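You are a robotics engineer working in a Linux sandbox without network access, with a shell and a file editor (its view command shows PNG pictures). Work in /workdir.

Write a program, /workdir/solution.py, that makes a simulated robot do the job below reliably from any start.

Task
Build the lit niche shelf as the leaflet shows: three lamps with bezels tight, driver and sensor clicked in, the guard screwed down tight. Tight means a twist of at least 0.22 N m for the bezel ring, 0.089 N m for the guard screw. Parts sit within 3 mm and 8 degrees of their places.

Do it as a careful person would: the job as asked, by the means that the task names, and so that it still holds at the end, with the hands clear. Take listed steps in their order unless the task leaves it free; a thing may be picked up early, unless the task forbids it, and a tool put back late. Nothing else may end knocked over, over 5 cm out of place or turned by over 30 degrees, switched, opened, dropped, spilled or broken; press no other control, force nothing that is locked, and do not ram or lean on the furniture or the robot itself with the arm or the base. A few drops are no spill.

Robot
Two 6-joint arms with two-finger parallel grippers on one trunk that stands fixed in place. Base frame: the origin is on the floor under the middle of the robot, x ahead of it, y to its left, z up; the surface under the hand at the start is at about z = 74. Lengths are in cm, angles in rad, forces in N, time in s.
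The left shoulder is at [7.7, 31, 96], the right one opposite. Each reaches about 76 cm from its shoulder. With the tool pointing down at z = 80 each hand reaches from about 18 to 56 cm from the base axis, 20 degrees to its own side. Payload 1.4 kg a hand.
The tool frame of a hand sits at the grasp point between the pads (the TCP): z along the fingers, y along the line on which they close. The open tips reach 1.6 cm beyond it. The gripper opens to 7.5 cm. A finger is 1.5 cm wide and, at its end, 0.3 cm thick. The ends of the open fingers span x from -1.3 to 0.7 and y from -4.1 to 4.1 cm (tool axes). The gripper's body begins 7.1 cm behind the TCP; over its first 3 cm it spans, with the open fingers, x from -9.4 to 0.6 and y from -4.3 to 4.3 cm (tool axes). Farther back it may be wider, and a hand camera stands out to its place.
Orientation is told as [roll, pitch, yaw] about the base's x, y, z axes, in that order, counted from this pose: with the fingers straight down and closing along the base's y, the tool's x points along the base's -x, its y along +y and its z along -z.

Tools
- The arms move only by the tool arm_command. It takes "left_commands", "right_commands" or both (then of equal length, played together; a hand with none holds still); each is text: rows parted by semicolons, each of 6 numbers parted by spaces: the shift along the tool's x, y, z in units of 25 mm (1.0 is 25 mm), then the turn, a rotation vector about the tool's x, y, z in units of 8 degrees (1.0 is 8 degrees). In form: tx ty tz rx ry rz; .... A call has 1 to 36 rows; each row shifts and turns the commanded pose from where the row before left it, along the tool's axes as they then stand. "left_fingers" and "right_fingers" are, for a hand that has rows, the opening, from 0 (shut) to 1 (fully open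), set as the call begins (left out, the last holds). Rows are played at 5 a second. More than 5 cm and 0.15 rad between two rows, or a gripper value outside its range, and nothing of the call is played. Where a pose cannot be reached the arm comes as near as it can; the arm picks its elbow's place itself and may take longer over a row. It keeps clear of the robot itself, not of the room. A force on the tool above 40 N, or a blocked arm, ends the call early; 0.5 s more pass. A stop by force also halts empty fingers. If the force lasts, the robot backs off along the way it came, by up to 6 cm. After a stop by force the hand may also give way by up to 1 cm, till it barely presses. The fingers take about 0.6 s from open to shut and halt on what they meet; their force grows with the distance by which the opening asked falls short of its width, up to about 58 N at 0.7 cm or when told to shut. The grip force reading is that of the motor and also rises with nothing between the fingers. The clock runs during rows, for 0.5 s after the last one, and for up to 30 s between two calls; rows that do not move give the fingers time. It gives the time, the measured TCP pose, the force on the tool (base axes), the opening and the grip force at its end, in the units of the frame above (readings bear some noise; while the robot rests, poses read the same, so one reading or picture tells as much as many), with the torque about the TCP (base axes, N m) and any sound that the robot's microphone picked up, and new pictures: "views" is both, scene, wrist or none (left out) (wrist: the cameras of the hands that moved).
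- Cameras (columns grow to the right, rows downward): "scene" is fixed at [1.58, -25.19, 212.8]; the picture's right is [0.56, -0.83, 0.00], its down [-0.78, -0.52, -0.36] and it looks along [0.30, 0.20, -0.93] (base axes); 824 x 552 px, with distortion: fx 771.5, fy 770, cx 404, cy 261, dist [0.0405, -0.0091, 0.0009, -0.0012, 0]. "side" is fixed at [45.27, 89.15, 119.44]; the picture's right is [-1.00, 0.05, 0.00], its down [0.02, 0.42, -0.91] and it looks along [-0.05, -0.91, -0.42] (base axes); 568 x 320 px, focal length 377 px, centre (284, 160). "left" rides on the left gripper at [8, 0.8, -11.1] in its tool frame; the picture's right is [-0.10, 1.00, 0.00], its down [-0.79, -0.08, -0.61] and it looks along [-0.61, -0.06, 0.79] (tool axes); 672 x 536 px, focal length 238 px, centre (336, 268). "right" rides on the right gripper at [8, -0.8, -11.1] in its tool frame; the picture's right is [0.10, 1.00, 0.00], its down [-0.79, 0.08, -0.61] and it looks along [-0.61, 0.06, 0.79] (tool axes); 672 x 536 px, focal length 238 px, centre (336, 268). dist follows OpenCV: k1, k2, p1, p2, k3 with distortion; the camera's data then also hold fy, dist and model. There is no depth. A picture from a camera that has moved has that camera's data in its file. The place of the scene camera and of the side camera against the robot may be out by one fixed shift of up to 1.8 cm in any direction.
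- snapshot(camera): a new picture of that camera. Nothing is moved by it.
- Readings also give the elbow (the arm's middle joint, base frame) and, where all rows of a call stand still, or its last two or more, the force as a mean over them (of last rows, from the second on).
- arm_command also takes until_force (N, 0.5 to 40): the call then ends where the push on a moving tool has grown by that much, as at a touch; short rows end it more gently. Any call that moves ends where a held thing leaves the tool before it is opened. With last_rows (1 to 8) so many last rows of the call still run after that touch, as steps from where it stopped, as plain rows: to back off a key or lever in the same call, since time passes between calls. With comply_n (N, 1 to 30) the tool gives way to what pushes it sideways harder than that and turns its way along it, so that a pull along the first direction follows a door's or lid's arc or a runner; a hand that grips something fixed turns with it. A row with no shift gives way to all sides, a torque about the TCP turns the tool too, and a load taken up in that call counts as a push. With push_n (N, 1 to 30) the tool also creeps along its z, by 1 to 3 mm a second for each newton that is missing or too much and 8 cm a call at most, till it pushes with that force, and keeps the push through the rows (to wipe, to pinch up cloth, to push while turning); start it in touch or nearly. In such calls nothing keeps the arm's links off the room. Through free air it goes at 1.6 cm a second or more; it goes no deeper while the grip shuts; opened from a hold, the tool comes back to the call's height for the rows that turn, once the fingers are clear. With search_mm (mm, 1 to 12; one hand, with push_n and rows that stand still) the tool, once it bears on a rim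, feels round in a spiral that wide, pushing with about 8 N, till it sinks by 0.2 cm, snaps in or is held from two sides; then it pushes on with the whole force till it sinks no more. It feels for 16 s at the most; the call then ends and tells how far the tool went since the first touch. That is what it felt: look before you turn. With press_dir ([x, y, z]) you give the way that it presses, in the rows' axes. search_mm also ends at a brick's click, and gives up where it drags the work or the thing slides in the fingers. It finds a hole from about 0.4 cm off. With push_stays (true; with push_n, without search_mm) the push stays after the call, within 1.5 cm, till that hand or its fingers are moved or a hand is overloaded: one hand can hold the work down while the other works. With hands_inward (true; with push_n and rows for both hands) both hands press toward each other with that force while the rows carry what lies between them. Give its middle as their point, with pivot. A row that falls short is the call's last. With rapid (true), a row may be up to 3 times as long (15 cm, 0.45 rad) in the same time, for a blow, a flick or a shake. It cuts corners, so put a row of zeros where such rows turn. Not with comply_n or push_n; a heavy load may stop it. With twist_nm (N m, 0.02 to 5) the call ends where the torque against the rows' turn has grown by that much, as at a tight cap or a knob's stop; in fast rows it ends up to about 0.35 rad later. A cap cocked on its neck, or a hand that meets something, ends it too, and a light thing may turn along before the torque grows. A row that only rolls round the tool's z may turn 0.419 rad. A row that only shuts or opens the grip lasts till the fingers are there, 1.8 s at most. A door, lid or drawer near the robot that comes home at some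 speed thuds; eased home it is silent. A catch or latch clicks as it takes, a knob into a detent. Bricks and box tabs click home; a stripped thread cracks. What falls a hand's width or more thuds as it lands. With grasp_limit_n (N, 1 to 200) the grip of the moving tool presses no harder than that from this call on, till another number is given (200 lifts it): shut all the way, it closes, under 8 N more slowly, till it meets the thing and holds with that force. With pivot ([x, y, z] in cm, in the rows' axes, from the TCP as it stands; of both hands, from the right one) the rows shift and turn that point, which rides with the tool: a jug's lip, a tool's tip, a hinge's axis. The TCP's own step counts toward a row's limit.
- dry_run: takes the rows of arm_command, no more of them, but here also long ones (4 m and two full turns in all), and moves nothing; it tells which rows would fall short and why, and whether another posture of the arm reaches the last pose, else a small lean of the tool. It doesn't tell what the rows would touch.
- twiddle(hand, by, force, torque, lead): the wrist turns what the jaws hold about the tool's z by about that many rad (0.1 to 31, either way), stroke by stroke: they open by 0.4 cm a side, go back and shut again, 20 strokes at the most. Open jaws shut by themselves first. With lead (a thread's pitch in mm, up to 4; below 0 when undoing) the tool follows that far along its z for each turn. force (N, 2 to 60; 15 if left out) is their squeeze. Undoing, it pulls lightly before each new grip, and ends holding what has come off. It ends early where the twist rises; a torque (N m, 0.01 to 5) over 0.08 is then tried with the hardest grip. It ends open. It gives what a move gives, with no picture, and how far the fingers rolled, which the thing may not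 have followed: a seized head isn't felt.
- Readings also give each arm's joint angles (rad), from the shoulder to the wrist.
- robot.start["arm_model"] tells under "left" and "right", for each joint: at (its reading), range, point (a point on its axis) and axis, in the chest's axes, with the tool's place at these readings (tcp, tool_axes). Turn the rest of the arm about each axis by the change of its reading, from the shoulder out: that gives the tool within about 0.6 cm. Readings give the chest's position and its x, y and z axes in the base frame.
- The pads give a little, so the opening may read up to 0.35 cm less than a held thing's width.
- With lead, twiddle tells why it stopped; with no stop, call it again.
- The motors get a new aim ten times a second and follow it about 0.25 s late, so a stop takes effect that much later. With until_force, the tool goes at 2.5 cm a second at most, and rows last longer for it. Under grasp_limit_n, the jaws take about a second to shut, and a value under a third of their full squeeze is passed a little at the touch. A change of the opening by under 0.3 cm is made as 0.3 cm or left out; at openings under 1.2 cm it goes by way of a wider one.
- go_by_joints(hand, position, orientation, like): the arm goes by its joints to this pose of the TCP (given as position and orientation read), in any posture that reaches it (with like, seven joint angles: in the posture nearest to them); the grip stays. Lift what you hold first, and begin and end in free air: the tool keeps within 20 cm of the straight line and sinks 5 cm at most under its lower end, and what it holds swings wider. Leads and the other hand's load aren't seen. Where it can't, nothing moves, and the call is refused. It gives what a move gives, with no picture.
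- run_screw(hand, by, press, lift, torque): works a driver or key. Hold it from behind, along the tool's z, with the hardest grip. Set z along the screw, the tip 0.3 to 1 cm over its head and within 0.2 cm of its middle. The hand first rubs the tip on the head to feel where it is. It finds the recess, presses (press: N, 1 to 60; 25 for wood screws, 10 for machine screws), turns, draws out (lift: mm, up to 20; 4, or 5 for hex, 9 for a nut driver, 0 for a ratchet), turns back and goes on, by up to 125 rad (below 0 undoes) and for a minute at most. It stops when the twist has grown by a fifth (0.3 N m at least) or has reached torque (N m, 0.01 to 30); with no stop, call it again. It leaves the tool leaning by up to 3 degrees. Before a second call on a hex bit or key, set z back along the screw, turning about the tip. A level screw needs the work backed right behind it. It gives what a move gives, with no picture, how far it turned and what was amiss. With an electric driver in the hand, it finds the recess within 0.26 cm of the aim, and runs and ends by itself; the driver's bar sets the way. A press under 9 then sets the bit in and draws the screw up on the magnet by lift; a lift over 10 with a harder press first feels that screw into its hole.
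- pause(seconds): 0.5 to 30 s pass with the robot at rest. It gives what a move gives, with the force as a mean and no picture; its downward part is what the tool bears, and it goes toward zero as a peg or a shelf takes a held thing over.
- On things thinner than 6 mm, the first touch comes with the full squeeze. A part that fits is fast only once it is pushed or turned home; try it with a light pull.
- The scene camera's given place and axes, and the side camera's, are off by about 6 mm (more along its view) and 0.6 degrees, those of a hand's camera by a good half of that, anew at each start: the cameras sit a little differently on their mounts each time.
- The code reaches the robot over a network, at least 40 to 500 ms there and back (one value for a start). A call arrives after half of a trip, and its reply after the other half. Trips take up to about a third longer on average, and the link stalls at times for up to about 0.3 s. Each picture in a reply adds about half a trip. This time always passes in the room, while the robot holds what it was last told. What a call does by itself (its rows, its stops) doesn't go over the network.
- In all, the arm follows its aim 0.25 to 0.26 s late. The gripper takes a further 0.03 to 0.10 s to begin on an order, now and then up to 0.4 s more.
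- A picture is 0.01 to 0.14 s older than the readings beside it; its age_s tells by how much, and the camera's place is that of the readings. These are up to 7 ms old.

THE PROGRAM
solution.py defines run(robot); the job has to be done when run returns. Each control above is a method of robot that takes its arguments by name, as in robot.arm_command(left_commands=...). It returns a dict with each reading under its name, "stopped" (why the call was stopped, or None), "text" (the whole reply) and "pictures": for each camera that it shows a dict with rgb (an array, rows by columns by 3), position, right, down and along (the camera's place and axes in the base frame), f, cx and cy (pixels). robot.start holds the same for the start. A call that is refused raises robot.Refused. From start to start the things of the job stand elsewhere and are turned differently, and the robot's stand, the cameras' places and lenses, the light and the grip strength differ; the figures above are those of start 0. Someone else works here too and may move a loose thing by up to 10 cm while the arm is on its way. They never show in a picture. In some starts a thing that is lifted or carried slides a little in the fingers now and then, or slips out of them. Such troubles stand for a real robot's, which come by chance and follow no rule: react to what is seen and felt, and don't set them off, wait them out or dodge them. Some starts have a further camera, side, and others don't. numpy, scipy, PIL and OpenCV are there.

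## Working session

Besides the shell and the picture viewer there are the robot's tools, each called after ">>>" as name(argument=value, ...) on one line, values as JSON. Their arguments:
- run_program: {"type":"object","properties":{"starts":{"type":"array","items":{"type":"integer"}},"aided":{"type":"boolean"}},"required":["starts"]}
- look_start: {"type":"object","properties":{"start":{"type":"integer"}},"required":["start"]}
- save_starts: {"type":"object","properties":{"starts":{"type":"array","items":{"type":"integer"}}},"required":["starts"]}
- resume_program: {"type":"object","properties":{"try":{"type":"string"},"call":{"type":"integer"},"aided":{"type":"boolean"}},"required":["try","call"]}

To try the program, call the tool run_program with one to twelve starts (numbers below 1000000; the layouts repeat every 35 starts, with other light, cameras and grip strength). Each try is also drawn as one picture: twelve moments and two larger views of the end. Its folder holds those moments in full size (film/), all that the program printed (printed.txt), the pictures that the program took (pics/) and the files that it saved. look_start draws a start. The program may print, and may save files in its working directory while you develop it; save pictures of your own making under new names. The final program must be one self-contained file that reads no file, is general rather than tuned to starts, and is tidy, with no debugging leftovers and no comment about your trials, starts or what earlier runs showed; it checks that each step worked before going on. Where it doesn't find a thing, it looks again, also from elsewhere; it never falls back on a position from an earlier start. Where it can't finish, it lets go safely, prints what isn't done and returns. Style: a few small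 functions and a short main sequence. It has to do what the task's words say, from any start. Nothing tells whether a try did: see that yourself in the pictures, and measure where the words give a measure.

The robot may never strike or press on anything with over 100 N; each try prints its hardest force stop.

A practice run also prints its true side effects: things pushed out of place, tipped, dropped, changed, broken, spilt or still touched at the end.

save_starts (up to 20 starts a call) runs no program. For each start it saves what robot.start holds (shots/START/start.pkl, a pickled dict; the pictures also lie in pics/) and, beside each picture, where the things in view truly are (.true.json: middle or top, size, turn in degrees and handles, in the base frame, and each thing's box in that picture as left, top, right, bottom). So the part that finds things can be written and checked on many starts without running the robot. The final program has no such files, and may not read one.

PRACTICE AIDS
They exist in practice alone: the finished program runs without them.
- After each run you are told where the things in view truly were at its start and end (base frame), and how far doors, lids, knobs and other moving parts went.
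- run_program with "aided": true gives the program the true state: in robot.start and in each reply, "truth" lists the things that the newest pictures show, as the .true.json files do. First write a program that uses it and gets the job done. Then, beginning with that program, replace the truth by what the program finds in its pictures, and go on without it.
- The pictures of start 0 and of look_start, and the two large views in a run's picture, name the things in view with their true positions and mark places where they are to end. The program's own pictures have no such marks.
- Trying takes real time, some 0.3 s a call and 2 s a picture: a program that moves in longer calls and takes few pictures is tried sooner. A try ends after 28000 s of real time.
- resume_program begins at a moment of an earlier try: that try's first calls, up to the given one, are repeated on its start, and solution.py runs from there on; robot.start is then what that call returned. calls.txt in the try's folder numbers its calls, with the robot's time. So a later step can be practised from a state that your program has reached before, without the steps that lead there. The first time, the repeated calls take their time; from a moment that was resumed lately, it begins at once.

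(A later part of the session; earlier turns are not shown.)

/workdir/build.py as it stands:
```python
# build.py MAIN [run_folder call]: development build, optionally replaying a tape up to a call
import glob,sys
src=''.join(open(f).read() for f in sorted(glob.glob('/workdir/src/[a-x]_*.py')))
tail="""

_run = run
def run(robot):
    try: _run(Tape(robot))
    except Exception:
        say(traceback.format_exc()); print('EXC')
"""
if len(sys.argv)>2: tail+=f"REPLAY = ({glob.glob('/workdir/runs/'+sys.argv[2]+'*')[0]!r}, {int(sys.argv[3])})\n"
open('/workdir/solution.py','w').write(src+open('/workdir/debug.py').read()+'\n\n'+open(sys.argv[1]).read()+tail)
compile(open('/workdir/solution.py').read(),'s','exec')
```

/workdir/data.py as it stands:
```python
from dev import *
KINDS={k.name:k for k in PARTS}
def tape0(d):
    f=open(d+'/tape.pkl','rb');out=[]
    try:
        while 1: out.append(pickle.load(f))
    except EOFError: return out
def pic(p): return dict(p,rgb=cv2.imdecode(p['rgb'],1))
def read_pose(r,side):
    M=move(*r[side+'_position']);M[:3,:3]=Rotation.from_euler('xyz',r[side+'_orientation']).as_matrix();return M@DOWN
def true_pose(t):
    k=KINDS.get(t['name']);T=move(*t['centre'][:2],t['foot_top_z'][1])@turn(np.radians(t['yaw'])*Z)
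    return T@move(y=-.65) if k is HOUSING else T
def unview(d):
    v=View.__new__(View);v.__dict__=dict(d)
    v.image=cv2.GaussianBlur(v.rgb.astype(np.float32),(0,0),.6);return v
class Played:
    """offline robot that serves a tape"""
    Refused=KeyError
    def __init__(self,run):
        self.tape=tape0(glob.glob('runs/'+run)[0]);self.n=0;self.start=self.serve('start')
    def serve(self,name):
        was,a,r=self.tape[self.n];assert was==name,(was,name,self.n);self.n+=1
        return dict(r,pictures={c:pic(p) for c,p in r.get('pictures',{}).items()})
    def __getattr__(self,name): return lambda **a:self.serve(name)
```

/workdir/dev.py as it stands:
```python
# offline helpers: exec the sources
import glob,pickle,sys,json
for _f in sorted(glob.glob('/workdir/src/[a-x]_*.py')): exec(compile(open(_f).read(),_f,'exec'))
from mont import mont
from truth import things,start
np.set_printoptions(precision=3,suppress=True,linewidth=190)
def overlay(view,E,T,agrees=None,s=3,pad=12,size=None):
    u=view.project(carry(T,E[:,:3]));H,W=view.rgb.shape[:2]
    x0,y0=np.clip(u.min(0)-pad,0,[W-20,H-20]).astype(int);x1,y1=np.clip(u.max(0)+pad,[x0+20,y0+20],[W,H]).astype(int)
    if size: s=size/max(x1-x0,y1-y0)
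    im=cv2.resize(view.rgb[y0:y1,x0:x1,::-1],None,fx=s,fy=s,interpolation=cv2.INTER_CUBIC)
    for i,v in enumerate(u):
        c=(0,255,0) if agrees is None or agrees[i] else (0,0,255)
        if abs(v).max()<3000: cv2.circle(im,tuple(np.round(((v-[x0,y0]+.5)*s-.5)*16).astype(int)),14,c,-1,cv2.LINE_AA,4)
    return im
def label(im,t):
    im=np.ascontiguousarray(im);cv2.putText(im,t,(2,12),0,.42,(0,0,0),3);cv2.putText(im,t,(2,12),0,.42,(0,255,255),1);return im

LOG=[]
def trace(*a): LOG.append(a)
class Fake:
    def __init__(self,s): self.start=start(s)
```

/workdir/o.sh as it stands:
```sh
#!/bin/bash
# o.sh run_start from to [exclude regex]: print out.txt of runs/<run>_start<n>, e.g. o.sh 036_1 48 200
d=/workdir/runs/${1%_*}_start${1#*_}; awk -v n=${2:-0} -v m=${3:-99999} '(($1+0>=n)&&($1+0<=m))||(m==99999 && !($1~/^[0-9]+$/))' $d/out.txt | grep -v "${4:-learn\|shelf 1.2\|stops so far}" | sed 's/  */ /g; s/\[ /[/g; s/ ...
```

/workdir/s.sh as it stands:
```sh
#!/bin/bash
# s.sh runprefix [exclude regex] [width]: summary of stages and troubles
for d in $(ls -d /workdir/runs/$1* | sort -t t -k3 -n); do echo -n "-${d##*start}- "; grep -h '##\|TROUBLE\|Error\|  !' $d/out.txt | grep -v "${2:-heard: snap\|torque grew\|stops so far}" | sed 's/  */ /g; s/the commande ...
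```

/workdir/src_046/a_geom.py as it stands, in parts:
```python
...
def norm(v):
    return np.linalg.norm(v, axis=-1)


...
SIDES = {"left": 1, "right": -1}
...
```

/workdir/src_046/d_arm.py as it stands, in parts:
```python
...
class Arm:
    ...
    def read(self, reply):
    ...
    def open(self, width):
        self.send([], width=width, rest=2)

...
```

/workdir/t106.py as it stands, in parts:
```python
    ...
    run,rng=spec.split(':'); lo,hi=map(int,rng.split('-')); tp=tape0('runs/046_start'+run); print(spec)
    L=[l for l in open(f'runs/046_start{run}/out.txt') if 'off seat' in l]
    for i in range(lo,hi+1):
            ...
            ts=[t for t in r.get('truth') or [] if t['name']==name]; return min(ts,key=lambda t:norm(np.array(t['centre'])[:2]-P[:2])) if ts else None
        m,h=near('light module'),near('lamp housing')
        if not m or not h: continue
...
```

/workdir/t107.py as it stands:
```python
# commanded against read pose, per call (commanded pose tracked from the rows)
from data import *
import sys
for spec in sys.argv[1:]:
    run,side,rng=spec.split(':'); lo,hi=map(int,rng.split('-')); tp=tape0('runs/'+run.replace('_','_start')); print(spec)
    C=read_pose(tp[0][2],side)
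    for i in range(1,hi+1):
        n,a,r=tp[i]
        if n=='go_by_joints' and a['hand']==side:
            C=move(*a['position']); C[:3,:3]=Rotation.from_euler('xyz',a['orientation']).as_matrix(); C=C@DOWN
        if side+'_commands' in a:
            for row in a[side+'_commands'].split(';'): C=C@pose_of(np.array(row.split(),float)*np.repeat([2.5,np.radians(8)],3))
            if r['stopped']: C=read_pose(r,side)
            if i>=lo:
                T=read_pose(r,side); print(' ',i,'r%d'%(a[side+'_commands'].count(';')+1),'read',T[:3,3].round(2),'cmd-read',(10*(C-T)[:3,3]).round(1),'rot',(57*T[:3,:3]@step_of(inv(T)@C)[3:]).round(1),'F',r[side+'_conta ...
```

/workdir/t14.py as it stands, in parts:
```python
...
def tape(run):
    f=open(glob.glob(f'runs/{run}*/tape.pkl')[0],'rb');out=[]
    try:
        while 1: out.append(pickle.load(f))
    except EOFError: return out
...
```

```bash
cd /workdir && python3 - <<'E'
from data import *
tp=tape0('runs/046_start25')
for i in (143,144,145,146,147):
    n,a,r=tp[i]; print(i,n,{k:(v if len(str(v))<150 else str(v)[:150]) for k,v in a.items()}); print('   ',[l for l in r['text'].split('\n') if not l.startswith(('right_','chest'))])
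E
python3 t107.py 046_25:left:128-165 | cut -c1-130 | awk 'NR%2==0'
```

```text
143 arm_command {'left_commands': '0.000000 0.000000 0.000000 0.000000 0.000000 0.000000', 'views': 'wrist'}
    ['time_s: 379.4', 'left_position: [29.43, 9.75, 79.62]', 'left_orientation: [0.01, 0.024, 1.075]', 'left_contact_force: [0.3, 0.4, 5.4]', 'left_mean force: [0.48, 0.77, 5.69]', 'left_ft_torque: [-0.01, -0.05, -0.02]', 'left_width: 4.05', 'left_grasp_force: 30.9', 'left_joint angles: [0.557, 0.382, 0.0, 2.166, 0.602, 1.546, 1.632]', 'left_elbow: [16.09, 23.69, 120.51]', "left joints allow a turn about the tool's z of: [3.84, -0.349]"]
144 arm_command {'left_commands': '0.115451 -0.013616 -0.239800 -0.010469 0.099132 0.078807;0.000000 0.000000 0.000000 0.000000 0.000000 0.000000'}
    ['time_s: 381.4', 'left_position: [29.44, 10.45, 81.11]', 'left_orientation: [0.033, 0.014, 1.081]', 'left_contact_force: [2.2, -1.8, -1.5]', 'left_ft_torque: [0.07, 0.0, 0.01]', 'left_width: 4.07', 'left_grasp_force: 31.7', 'left_joint angles: [0.541, 0.349, 0.0, 2.136, 0.689, 1.555, 1.62]', 'left_elbow: [15.4, 24.31, 120.8]', "left joints allow a turn about the tool's z of: [3.84, -0.349]"]
145 arm_command {'left_commands': '0.000000 0.000000 0.000000 0.000000 0.000000 0.000000;0.000000 0.000000 0.000000 0.000000 0.000000 0.000000', 'left_fingers': 0.7733333333333333}
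    ['time_s: 382.9', 'left_position: [29.4, 10.41, 81.09]', 'left_orientation: [0.033, 0.014, 1.081]', 'left_contact_force: [0.7, 0.8, -0.7]', 'left_mean force: [0.93, -0.19, -0.76]', 'left_ft_torque: [0.03, 0.02, -0.02]', 'left_width: 5.77', 'left_grasp_force: 0.0', 'left_joint angles: [0.545, 0.349, 0.0, 2.136, 0.689, 1.555, 1.623]', 'left_elbow: [15.4, 24.31, 120.8]', "left joints allow a turn about the tool's z of: [3.84, -0.349]"]
146 arm_command {'left_commands': '-0.229934 0.140808 -0.917226 -0.163645 -0.070421 -0.048528;-0.000591 0.006767 -0.325664 0.000057 -0.000001 0.000000;-0.000593 0.006788 -0.325632 0.000'}
    ['time_s: 384.5', 'left_position: [29.52, 10.91, 85.77]', 'left_orientation: [0.052, 0.01, 1.083]', 'left_contact_force: [-1.2, 0.8, -2.5]', 'left_ft_torque: [-0.05, -0.04, 0.04]', 'left_width: 5.77', 'left_grasp_force: 0.0', 'left_joint angles: [0.531, 0.257, 0.0, 2.042, 0.895, 1.559, 1.613]', 'left_elbow: [13.49, 25.61, 121.49]', "left joints allow a turn about the tool's z of: [3.84, -0.349]"]
147 arm_command {'left_commands': '0.000000 0.000000 0.000000 0.000000 0.000000 0.000000', 'views': 'wrist'}
    ['time_s: 385.5', 'left_position: [29.52, 10.87, 85.76]', 'left_orientation: [0.051, 0.011, 1.084]', 'left_contact_force: [-0.8, 0.2, -1.8]', 'left_mean force: [-0.18, -0.15, -0.8]', 'left_ft_torque: [-0.02, 0.0, 0.0]', 'left_width: 5.77', 'left_grasp_force: 0.1', 'left_joint angles: [0.531, 0.257, 0.0, 2.042, 0.894, 1.559, 1.613]', 'left_elbow: [13.49, 25.61, 121.49]', "left joints allow a turn about the tool's z of: [3.84, -0.349]"]
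  128 r11 read [47.38 22.21 79.96] cmd-read [-0.4 -1.  -2.6] rot [ 0.1 -0.2 -0.1] F [-0.8, -0.3, 0.2] 5.96
  130 r1 read [47.49 22.01 79.76] cmd-read [-1.7  0.7 -2.8] rot [ 0.3  0.4 -0.1] F [-0.5, 0.1, 0.7] 5.96
  132 r4 read [47.43 22.05 78.07] cmd-read [-1.6 -0.2 -1. ] rot [ 0.1 -0.2 -0.1] F [-1.7, 0.2, 0.4] 4.07
  134 r2 read [47.19 22.06 79.4 ] cmd-read [1.5 0.5 3.8] rot [ 0.  -0.4 -0.1] F [0.1, -1.3, -0.7] 4.06
  136 r1 read [29.56 10.05 83.03] cmd-read [-0.4  0.5 -1.2] rot [0.1 0.1 0. ] F [0.8, 0.2, 0.5] 4.05
  138 r11 read [29.36  9.94 81.43] cmd-read [-0.7  0.  -1.5] rot [0.1 0.  0.2] F [-1.6, -0.7, 0.3] 4.05
  140 r1 read [29.54  9.85 81.45] cmd-read [-2.2  0.8 -2.1] rot [ 0.3  0.2 -0. ] F [-0.6, 0.3, 0.3] 4.05
  142 r26 read [29.43  9.75 79.62] cmd-read [-0.9  2.5 -7.5] rot [ 0.9 -0.4  0.6] F [1.2, 1.1, 5.7] 4.05
  144 r2 read [29.44 10.45 81.11] cmd-read [ -2.   -7.2 -16.3] rot [-0.9 -0.8 -0.4] F [2.2, -1.8, -1.5] 4.07
  146 r4 read [29.52 10.91 85.77] cmd-read [ -2.1  -4.7 -15.7] rot [-0.5 -0.8 -0.1] F [-1.2, 0.8, -2.5] 5.77
  148 r2 read [29.52 10.9  85.82] cmd-read [ -2.1  -4.6 -16.2] rot [-0.5 -0.8 -0.2] F [-0.8, -0.6, -0.5] 7.27
  154 r16 read [29.04  9.69 84.08] cmd-read [ 1.7 -0.8  0.1] rot [0.  0.2 0.1] F [0.2, -0.2, 0.9] 7.27
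  156 r6 read [29.16 10.26 84.82] cmd-read [ 0.1 -0.3  1.9] rot [-0.1 -0.  -0.3] F [-0.1, 0.1, -0.5] 7.27
  158 r1 read [29.16 10.25 84.83] cmd-read [ 0.1 -0.2  1.8] rot [-0.1 -0.  -0.3] F [0.2, 0.3, -0.7] 7.27
  160 r1 read [29.89 10.62 84.99] cmd-read [-0.9 -0.3 -0.3] rot [-0.   0.2 -0. ] F [0.4, 1.0, 0.6] 5.78
  162 r11 read [29.55 10.54 81.96] cmd-read [-0.2  0.1 -2.2] rot [0.3 0.3 0.1] F [-0.7, 0.7, 0.7] 5.78
  164 r16 read [29.62 10.65 80.47] cmd-read [-0.8 -0.4 -2.7] rot [ 0.2  0.2 -0.2] F [-0.3, 0.4, 1.1] 5.78
```

```bash
cd /workdir && cat > t108.py <<'E'
# every release of a module in a housing: its true state before, and what came of it
from data import *
import sys,glob,re,os
out=[]
for run in sorted(glob.glob('runs/04[1-6]_start*')+glob.glob('runs/03[6-9]_start*')):
    if not os.path.exists(run+'/tape.pkl') or 'light module' not in open(run+'/out.txt').read(): continue
    try: tp=tape0(run)
    except Exception: continue
    def state(i,side):
        r=tp[i][2]; P=read_pose(r,side)[:3,3]
        def near(name):
            ts=[t for t in r.get('truth') or [] if t['name']==name]; return min(ts,key=lambda t:norm(np.array(t['centre'])[:2]-P[:2])) if ts else None
        m,h=near('light module'),near('lamp housing')
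        if not m or not h: return None
        y=np.radians(h['yaw']); c=np.array(h['centre'])-0.65*np.array([-np.sin(y),np.cos(y),0])
        return 10*(np.array(m['centre'])-c),m['tilt'],(m['yaw']-h['yaw']+90)%180-90,c,P[2]-m['centre'][2],r[side+'_contact_force'][2]
    for i in range(5,len(tp)-2):
        n,a,r=tp[i]
        for side in SIDES:
            if abs(a.get(side+'_fingers',0)*7.5-5.8)<0.02 and side+'_width' in tp[i-1][2] and abs(tp[i-1][2][side+'_width']-4.07)<0.1:
                b,c=state(i-2,side),state(i+1,side)
                if b and c and norm(b[0][:2])<10 and b[0][2]<25:
                    pop=norm(b[3]-c[3])>0.25 or c[1]>5
                    out.append((round(b[0][2]),b[1],pop,f"{run[5:].replace('start','')}:{i} {b[0][:2].round()} yaw{b[2]:.0f} hand{b[4]:.2f} F{b[5]:.0f}"))
for z in sorted({o[0] for o in out}):
    sel=[o for o in out if o[0]==z]; print('z',z,'n',len(sel),'tilts',[o[1] for o in sel],'pops',[o[3] for o in sel if o[2]])
for o in out:
    if o[0]==12: print(o)
E
python3 t108.py | cut -c1-330
```

```text
z 10 n 24 tilts [1, 1, 1, 0, 0, 1, 0, 1, 0, 0, 1, 1, 2, 1, 0, 0, 1, 0, 1, 0, 1, 1, 1, 1] pops []
z 11 n 23 tilts [1, 1, 1, 2, 2, 1, 1, 3, 1, 1, 4, 2, 0, 0, 1, 1, 1, 0, 2, 1, 0, 1, 2] pops []
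z 12 n 20 tilts [4, 8, 1, 1, 1, 2, 3, 0, 2, 1, 3, 4, 0, 0, 3, 3, 0, 3, 4, 3] pops ['046_12:280 [-0. -1.] yaw0 hand2.28 F2', '046_23:175 [ 1. -1.] yaw1 hand2.17 F1', '046_25:145 [ 0. -1.] yaw-1 hand1.72 F5']
z 13 n 8 tilts [3, 0, 4, 1, 1, 0, 1, 1] pops []
z 14 n 7 tilts [1, 0, 2, 2, 1, 1, 2] pops []
z 15 n 1 tilts [1] pops []
z 16 n 2 tilts [6, 0] pops ['042_24:180 [-0. -1.] yaw1 hand1.68 F1']
(12, 4, False, '041_17:161 [1. 0.] yaw1 hand1.86 F2')
(12, 8, False, '041_17:217 [-0. -1.] yaw1 hand2.03 F3')
(12, 1, False, '041_24:260 [-0.  0.] yaw0 hand1.65 F1')
(12, 1, False, '042_0:202 [ 1. -0.] yaw0 hand1.94 F1')
(12, 1, False, '042_11:172 [ 1. -0.] yaw-1 hand2.13 F0')
(12, 2, False, '042_19:175 [1. 0.] yaw1 hand2.15 F0')
(12, 3, False, '042_19:200 [ 1. -1.] yaw0 hand1.95 F2')
(12, 0, False, '042_22:147 [1. 0.] yaw1 hand2.14 F0')
(12, 2, False, '042_24:210 [-0. -1.] yaw1 hand1.90 F3')
(12, 1, False, '042_5:229 [0. 0.] yaw0 hand2.02 F2')
(12, 3, False, '042_7:197 [-0. -1.] yaw-1 hand1.92 F2')
(12, 4, False, '046_12:229 [ 1. -1.] yaw1 hand1.96 F2')
(12, 0, np.True_, '046_12:280 [-0. -1.] yaw0 hand2.28 F2')
(12, 0, False, '046_2:203 [-0. -0.] yaw0 hand1.73 F2')
(12, 3, False, '046_21:285 [ 1. -0.] yaw0 hand1.81 F2')
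(12, 3, np.True_, '046_23:175 [ 1. -1.] yaw1 hand2.17 F1')
(12, 0, np.True_, '046_25:145 [ 0. -1.] yaw-1 hand1.72 F5')
(12, 3, False, '046_26:147 [ 1. -1.] yaw1 hand2.04 F2')
(12, 4, False, '046_27:157 [1. 0.] yaw1 hand2.02 F3')
(12, 3, False, '046_3:285 [1. 0.] yaw0 hand2.07 F1')
```

```bash
cd /workdir && for s in 12 21 26 32; do echo "== $s"; grep -B5 'met something beside' runs/046_start$s/out.txt | grep 'touch\|TROUBLE\|lowered' | sed 's/  */ /g; s/\[ /[/g; s/TROUBLE the fingers met something beside the/!!/' | awk '{printf "%s;", $0} /!!/{print ""}' | cut -c1-260; done; ./o.sh 046_21 1030 1350 'learn\|shelf 1\|rehearse\|settle\|scene shelf\|track\|touch\|load\|check dri\|shove [de]' 135 | awk '!/examine/ || $9>0.39' | head -40
```

```text
== 12
 951 touch [1.7 -3.4 -3.4] [-0.8 2.5 0.3]; 952 touch [0.3 -0.5 -0.5] [1.4 -1.9 0.3]; 953 touch [-0. 0.1 0.1] [1.7 -2.2 0.3]; 954 touch [-0.2 0.4 0.4] [1.7 -3.2 0.3]; 954 !! guard screw;
1072 touch [-0.1 1.2 -0.9] [3.5 1.1 0.6];1073 touch [-0. 0.3 -0.2] [5. 1.5 0.6];1074 touch [0. -0.2 0.1] [5.2 1.1 0.6];1075 touch [-0. 0.1 -0.1] [4. 0.9 0.6];1075 !! guard screw;
== 21
 906 touch [6.8 1.2 -5.3] [-5.8 -2.1 1.7]; 907 touch [-0.4 -0.1 0.3] [3.4 0.2 1.6]; 908 touch [1.2 0.2 -0.9] [2.3 -0.1 1.6]; 909 touch [-1.2 -0.2 0.9] [4.2 0.8 1.6]; 909 !! guard screw;
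 973 touch [-1.2 -0.1 1. ] [5.3 1.8 0.3]; 974 touch [-0.1 -0. 0.1] [2.7 1.1 0.4]; 975 touch [-0. -0. 0.] [2.6 0.3 0.3]; 976 touch [0.1 0. -0.1] [2.7 1.1 0.3]; 976 !! guard screw;
== 26
1004 touch [-3.5 2.3 4.2] [5.5 -3. 0.1];1005 touch [-0.5 0.3 0.6] [2.7 -2.4 0.1];1006 touch [-0. 0. 0.] [2. -2.4 0. ];1007 touch [-0.8 0.5 0.9] [3.3 -2.1 0.1];1007 !! guard screw;
1073 touch [3.7 -2.5 -4. ] [-3.5 1.3 0.3];1074 touch [0.5 -0.4 -0.6] [-1. -2.5 0.3];1075 touch [-0.3 0.2 0.4] [-0.4 -3.2 0.3];1076 touch [-0. 0. 0.] [-0.4 -3. 0.4];1076 !! guard screw;
== 32
 881 touch [-1.6 0.3 1.4] [3.7 -0.6 1.6]; 882 touch [-0.6 0.1 0.5] [2.1 -1. 1.6]; 883 touch [-0.1 0. 0.1] [2.3 -0.4 1.6]; 884 touch [-0.1 0. 0.1] [2.7 -0.1 1.6]; 884 !! guard screw;
1035 off seat [2.6 2.3 4.8] [-0.7 -0.8 -0.3]
1039 off seat [-0.1 0.2 2.3] [-0.2 -0.5 -0.2]
1039 off seat [-0.1 0.2 2.3] [-0.2 -0.5 -0.2]
1043 check guard screw [0.1 0.4 0.] 0.03043235634748953 [-0. -0. 0.]
1043 ## screw0 OK 420
1043 ===== screw1 at 2527 10:44:15 cpu 170
1054 examine guard screw right [41.8 -28.2 74.5] 0.6 [2.4 -0.7 2.3] tilt 80.0
1129 examine guard screw right [42.6 -27.7 74.5] 0.61 [2.5 -0.9 1.6] tilt 80.0
1293 examine guard screw right [41.2 -28.4 74.5] 0.55 [0.8 0.4 0.7] tilt 80.0
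1293 plan guard screw [42.7 -27.5 75.4] tilt 80.0 right direct inf best 11.3 take 3.0 hand tilt 0.0 (array([38.3, -9.8, 75.4]), np.floa
1302 shut 0.78 45.9
1315 examine guard screw right [39.1 -10.1 75.4] 0.5 [0.1 0.6 -0.3] tilt 80.0
1315 plan guard screw [39.2 -8.7 75.3] tilt 80.0 right direct inf best 8.3 take 0.0 hand tilt 2.0 (array([39.4, -9.5, 75.4]), np.float6
1323 shut 0.8 40.0
1336 examine guard screw right [39. -10.2 75.4] 0.45 [0. -0.2 -0.1] tilt 80.0
1336 plan guard screw [39.6 -9.7 75.4] tilt 80.0 left direct 4.7 best 4.7 take 2.8 hand tilt 44.0 None
1347 shut 0.78 41.0
```

```bash
cd /workdir && ./o.sh 046_12 0 75 'learn\|rehearse' 120 | head -24; ./s.sh 046_start3 | head -12 | cut -c1-200; ./s.sh 046_start26 | head -8 | cut -c1-200; tail -3 runs/046_start21/out.txt; cat runs/046_start21/printed.txt | tail -5
```

```text
 0 ===== calibrate at 0 09:45:10 cpu 1
 0 camera left 0.9391891891891891 [-0.3 0.3 0.3 -0. 0. -0.]
 0 camera right 0.9256756756756757 [0.1 -0.1 0.1 0. 0. 0.]
 3 scene shelf 0.8878048780487805
 5 shelf 1.2 139 0.44
 5 shelf 3 337 0.94
 7 shelf 1.2 345 0.96
 9 shelf 1.2 325 0.94
 13 shelf 1.2 36 0.09
 13 shelf 3 66 0.17
 13 TROUBLE the shelf is not where it was
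 19 scene shelf 0.8926829268292683
 21 shelf 1.2 330 0.95
 23 shelf 1.2 341 0.95
 25 shelf 1.2 331 0.95
 29 shelf 1.2 41 0.1
 29 shelf 3 167 0.42
 29 TROUBLE in recovery the shelf is not where it was
 35 scene shelf 0.8975609756097561
 37 shelf 1.2 330 0.95
 39 shelf 1.2 343 0.96
 41 shelf 1.2 336 0.97
 45 shelf 1.2 37 0.1
 45 shelf 3 169 0.43
-3- calibrate:45 move_shelf:193 housing0:68 housing1:73 
 149 TROUBLE the lamp housing is not where it was
housing2:325 module0:68 module1:66 module2:60 diffuser0:60 diffuser1:61 diffuser2:66 ring0:60 fix-ring:178 ring1:61 fix-ring:188 
 663 TROUBLE the bezel ring is not where it was
ring2:99 fix-ring:187 
 831 TROUBLE the touch sensor does not sit right
 869 TROUBLE the touch sensor is not where it was
 897 TROUBLE the touch sensor has tipped in the fingers
sensor0:343 fix-sensor:27 driver0:71 fix-driver:30 guard0:80 screw0:145 screw1:141 
1242 TROUBLE the fingers do not come down round the guard screw
fix-screw:646 
1480 ! 3780.7 right [' the held thing left the tool; ']
-26- calibrate:42 move_shelf:85 housing0:64 housing1:63 housing2:58 module0:64 module1:59 module2:55 diffuser0:64 diffuser1:108 
 383 TROUBLE no loose diffuser is in sight
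diffuser2:364 ring0:52 fix-ring:166 ring1:61 fix-ring:172 ring2:78 fix-ring:162 sensor0:94 fix-sensor:34 driver0:68 fix-driver:34 guard0:56 screw0:195 
1007 TROUBLE the fingers met something beside the guard screw
1076 TROUBLE the fingers met something beside the guard screw
screw1:361 
1398 ! 3268.4 left [' the held thing left the tool; ']
1551 TROUBLE the guard screw does not get tight
1802         end 1.4 0.78 46.5 [-1.8  0.7  1.2] twists [21]
1805        hop [-0.7 -0.2  1.5]
1806 ## fix-screw OK 733
```

```bash
cd /workdir && wc -l src/* && cat ed.py && cat b.sh && cat y0.py && cat debug.py
```

```text
   192 src/a_geom.py
   182 src/b_vision.py
   220 src/c_models.py
   256 src/d_arm.py
   150 src/e_scene.py
   188 src/f_rig.py
   236 src/g_parts.py
   144 src/h_plan.py
   568 src/i_skills.py
   210 src/j_main.py
  2346 total
def sub(p,a,b):
    p='/workdir/'+(p if '.' in p else 'src/'+p+'.py');s=open(p).read();assert s.count(a)==1,(p,a,s.count(a));open(p,'w').write(s.replace(a,b))
def cut(p,a,b,new):
    "replace from the start of text a up to (not including) text b; b=None: to the end"
    p='/workdir/'+(p if '.' in p else 'src/'+p+'.py');s=open(p).read();assert s.count(a)==1,(p,a,s.count(a));i=s.index(a);j=len(s) if b is None else s.index(b,i+1)
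    open(p,'w').write(s[:i]+new+s[j:])
#!/bin/bash
cd /workdir && python3 build.py "$1" $2 $3
def now(rig): return max(arm.reply['time_s'] for arm in rig.arms)
_persist = persist
def persist(rig, step, *a):
    name = step.__name__ if not a else (a[0].name if isinstance(a[0], Kind) else 'fix-' + a[0].kind.name.split()[-1]).split()[-1]
    if a and isinstance(a[0], Kind): name += str([T is a[1] for T in a[0].seats].index(True))
    t = now(rig); say('=====', name, 'at', round(t), time.strftime('%H:%M:%S'), 'cpu', round(time.process_time()))
    try: _persist(rig, step, *a); say('##', name, 'OK', round(now(rig) - t))
    except MISHAPS as e: say('##', name, 'FAILED', e); raise


# ---- development only
import os, pickle, time, traceback
np.set_printoptions(precision=1, suppress=True, linewidth=200)
_out = open('out.txt', 'w'); _n = [0]; _calls = [0]; QUIET = set(); REPLAY = None; RIG = []; LAST = [0]; LIMIT = [6500]; SIDE = [False]
def say(*a): print(f'{_calls[0]:4d}', *a, file=_out, flush=True)
class suppress(suppress):
    def __exit__(self, kind, error, tb):
        if kind: LAST[0] = error if isinstance(error, Trouble) else ''.join(traceback.format_exception(error))
        return super().__exit__(kind, error, tb)
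def keep(name, obj):
    _n[0] += 1
    pickle.dump(obj, open(f'k{_n[0]:03d}_{name}.pkl', 'wb'))
def trace(what, *a):
    if what == 'send':
        r = a[0].reply
        extra = [l for l in r['text'].split('\n') if not l.startswith(('left_', 'right_', 'chest', 'time_s', 'stops so far')) and 'joints allow' not in l]
        if extra: say('   !', r['time_s'], a[0].side, extra)
    elif what == 'picture':
        name, arm, view, part = a
        d = dict(view.__dict__, image=None, rgb=cv2.imencode('.png', view.rgb, [cv2.IMWRITE_PNG_COMPRESSION, 1])[1], free=cv2.imencode('.png', view.free.astype(np.uint8))[1])
        pickle.dump(dict(view=d, hand=arm.pose, width=arm.width, side=arm.side, kind=part.kind.name, pose=part.pose, truth=arm.reply.get('truth'), shelf=RIG[0].shelf), open(f'p{_calls[0]:04d}_{name}_{part.kind.name.split()[-1]}.pkl', 'wb'))
    elif what in QUIET: pass
    elif what == 'rig': RIG.append(a[0])
    elif what == 'side':
        arm, T, way, go = a
        if go and SIDE[0]:
            p0 = arm.pose[:3, 3]
            arm.send([arm.aim_at(move(*way * s) @ T) for s in (.25, .5, .75, 1.0)], rest=1)
            say('   side', np.array([(arm.pose[:3, 3] - p0) @ way * 10, (arm.pose[2, 3] - p0[2]) * 10]))
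            arm.send([arm.aim_at(move(*way * s) @ T) for s in (.5, 0)], rest=1)
    elif what.startswith('TROUBLE') and not isinstance(a[0], Trouble): say('   TROUBLE Error', traceback.format_exc())
    else: say('  ', what, *a)
class Tape:
    def __init__(self, robot):
        self.robot, self.file, self.old = robot, open('tape.pkl', 'wb'), []
        self.Refused = getattr(robot, 'Refused', Exception)
        if REPLAY:
            f = open(REPLAY[0] + '/tape.pkl', 'rb')
            try:
                while len(self.old) <= REPLAY[1]: self.old.append(pickle.load(f))
            except EOFError: pass
        self.start = self.serve('start', {})
    def serve(self, name, args):
        if self.old:
            was, old_args, reply = self.old.pop(0)
            assert was == name, (was, name, _calls[0])
            pickle.dump((was, old_args, reply), self.file); self.file.flush()
            for cam, p in reply.get('pictures', {}).items():
                p['rgb'] = cv2.imdecode(p['rgb'], 1)
            return reply
        reply = self.robot.start if name == 'start' else getattr(self.robot, name)(**args)
        light = dict(reply, pictures={c: dict(p, rgb=cv2.imencode('.png', p['rgb'], [cv2.IMWRITE_PNG_COMPRESSION, 1])[1]) for c, p in reply.get('pictures', {}).items()})
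        pickle.dump((name, args, light), self.file); self.file.flush()
        return reply
    def __getattr__(self, name):
        def call(**args):
            reply = self.serve(name, args); _calls[0] += 1
            if reply.get('time_s', 0) > LIMIT[0]: raise KeyError('time limit')
            return reply
        return call
```

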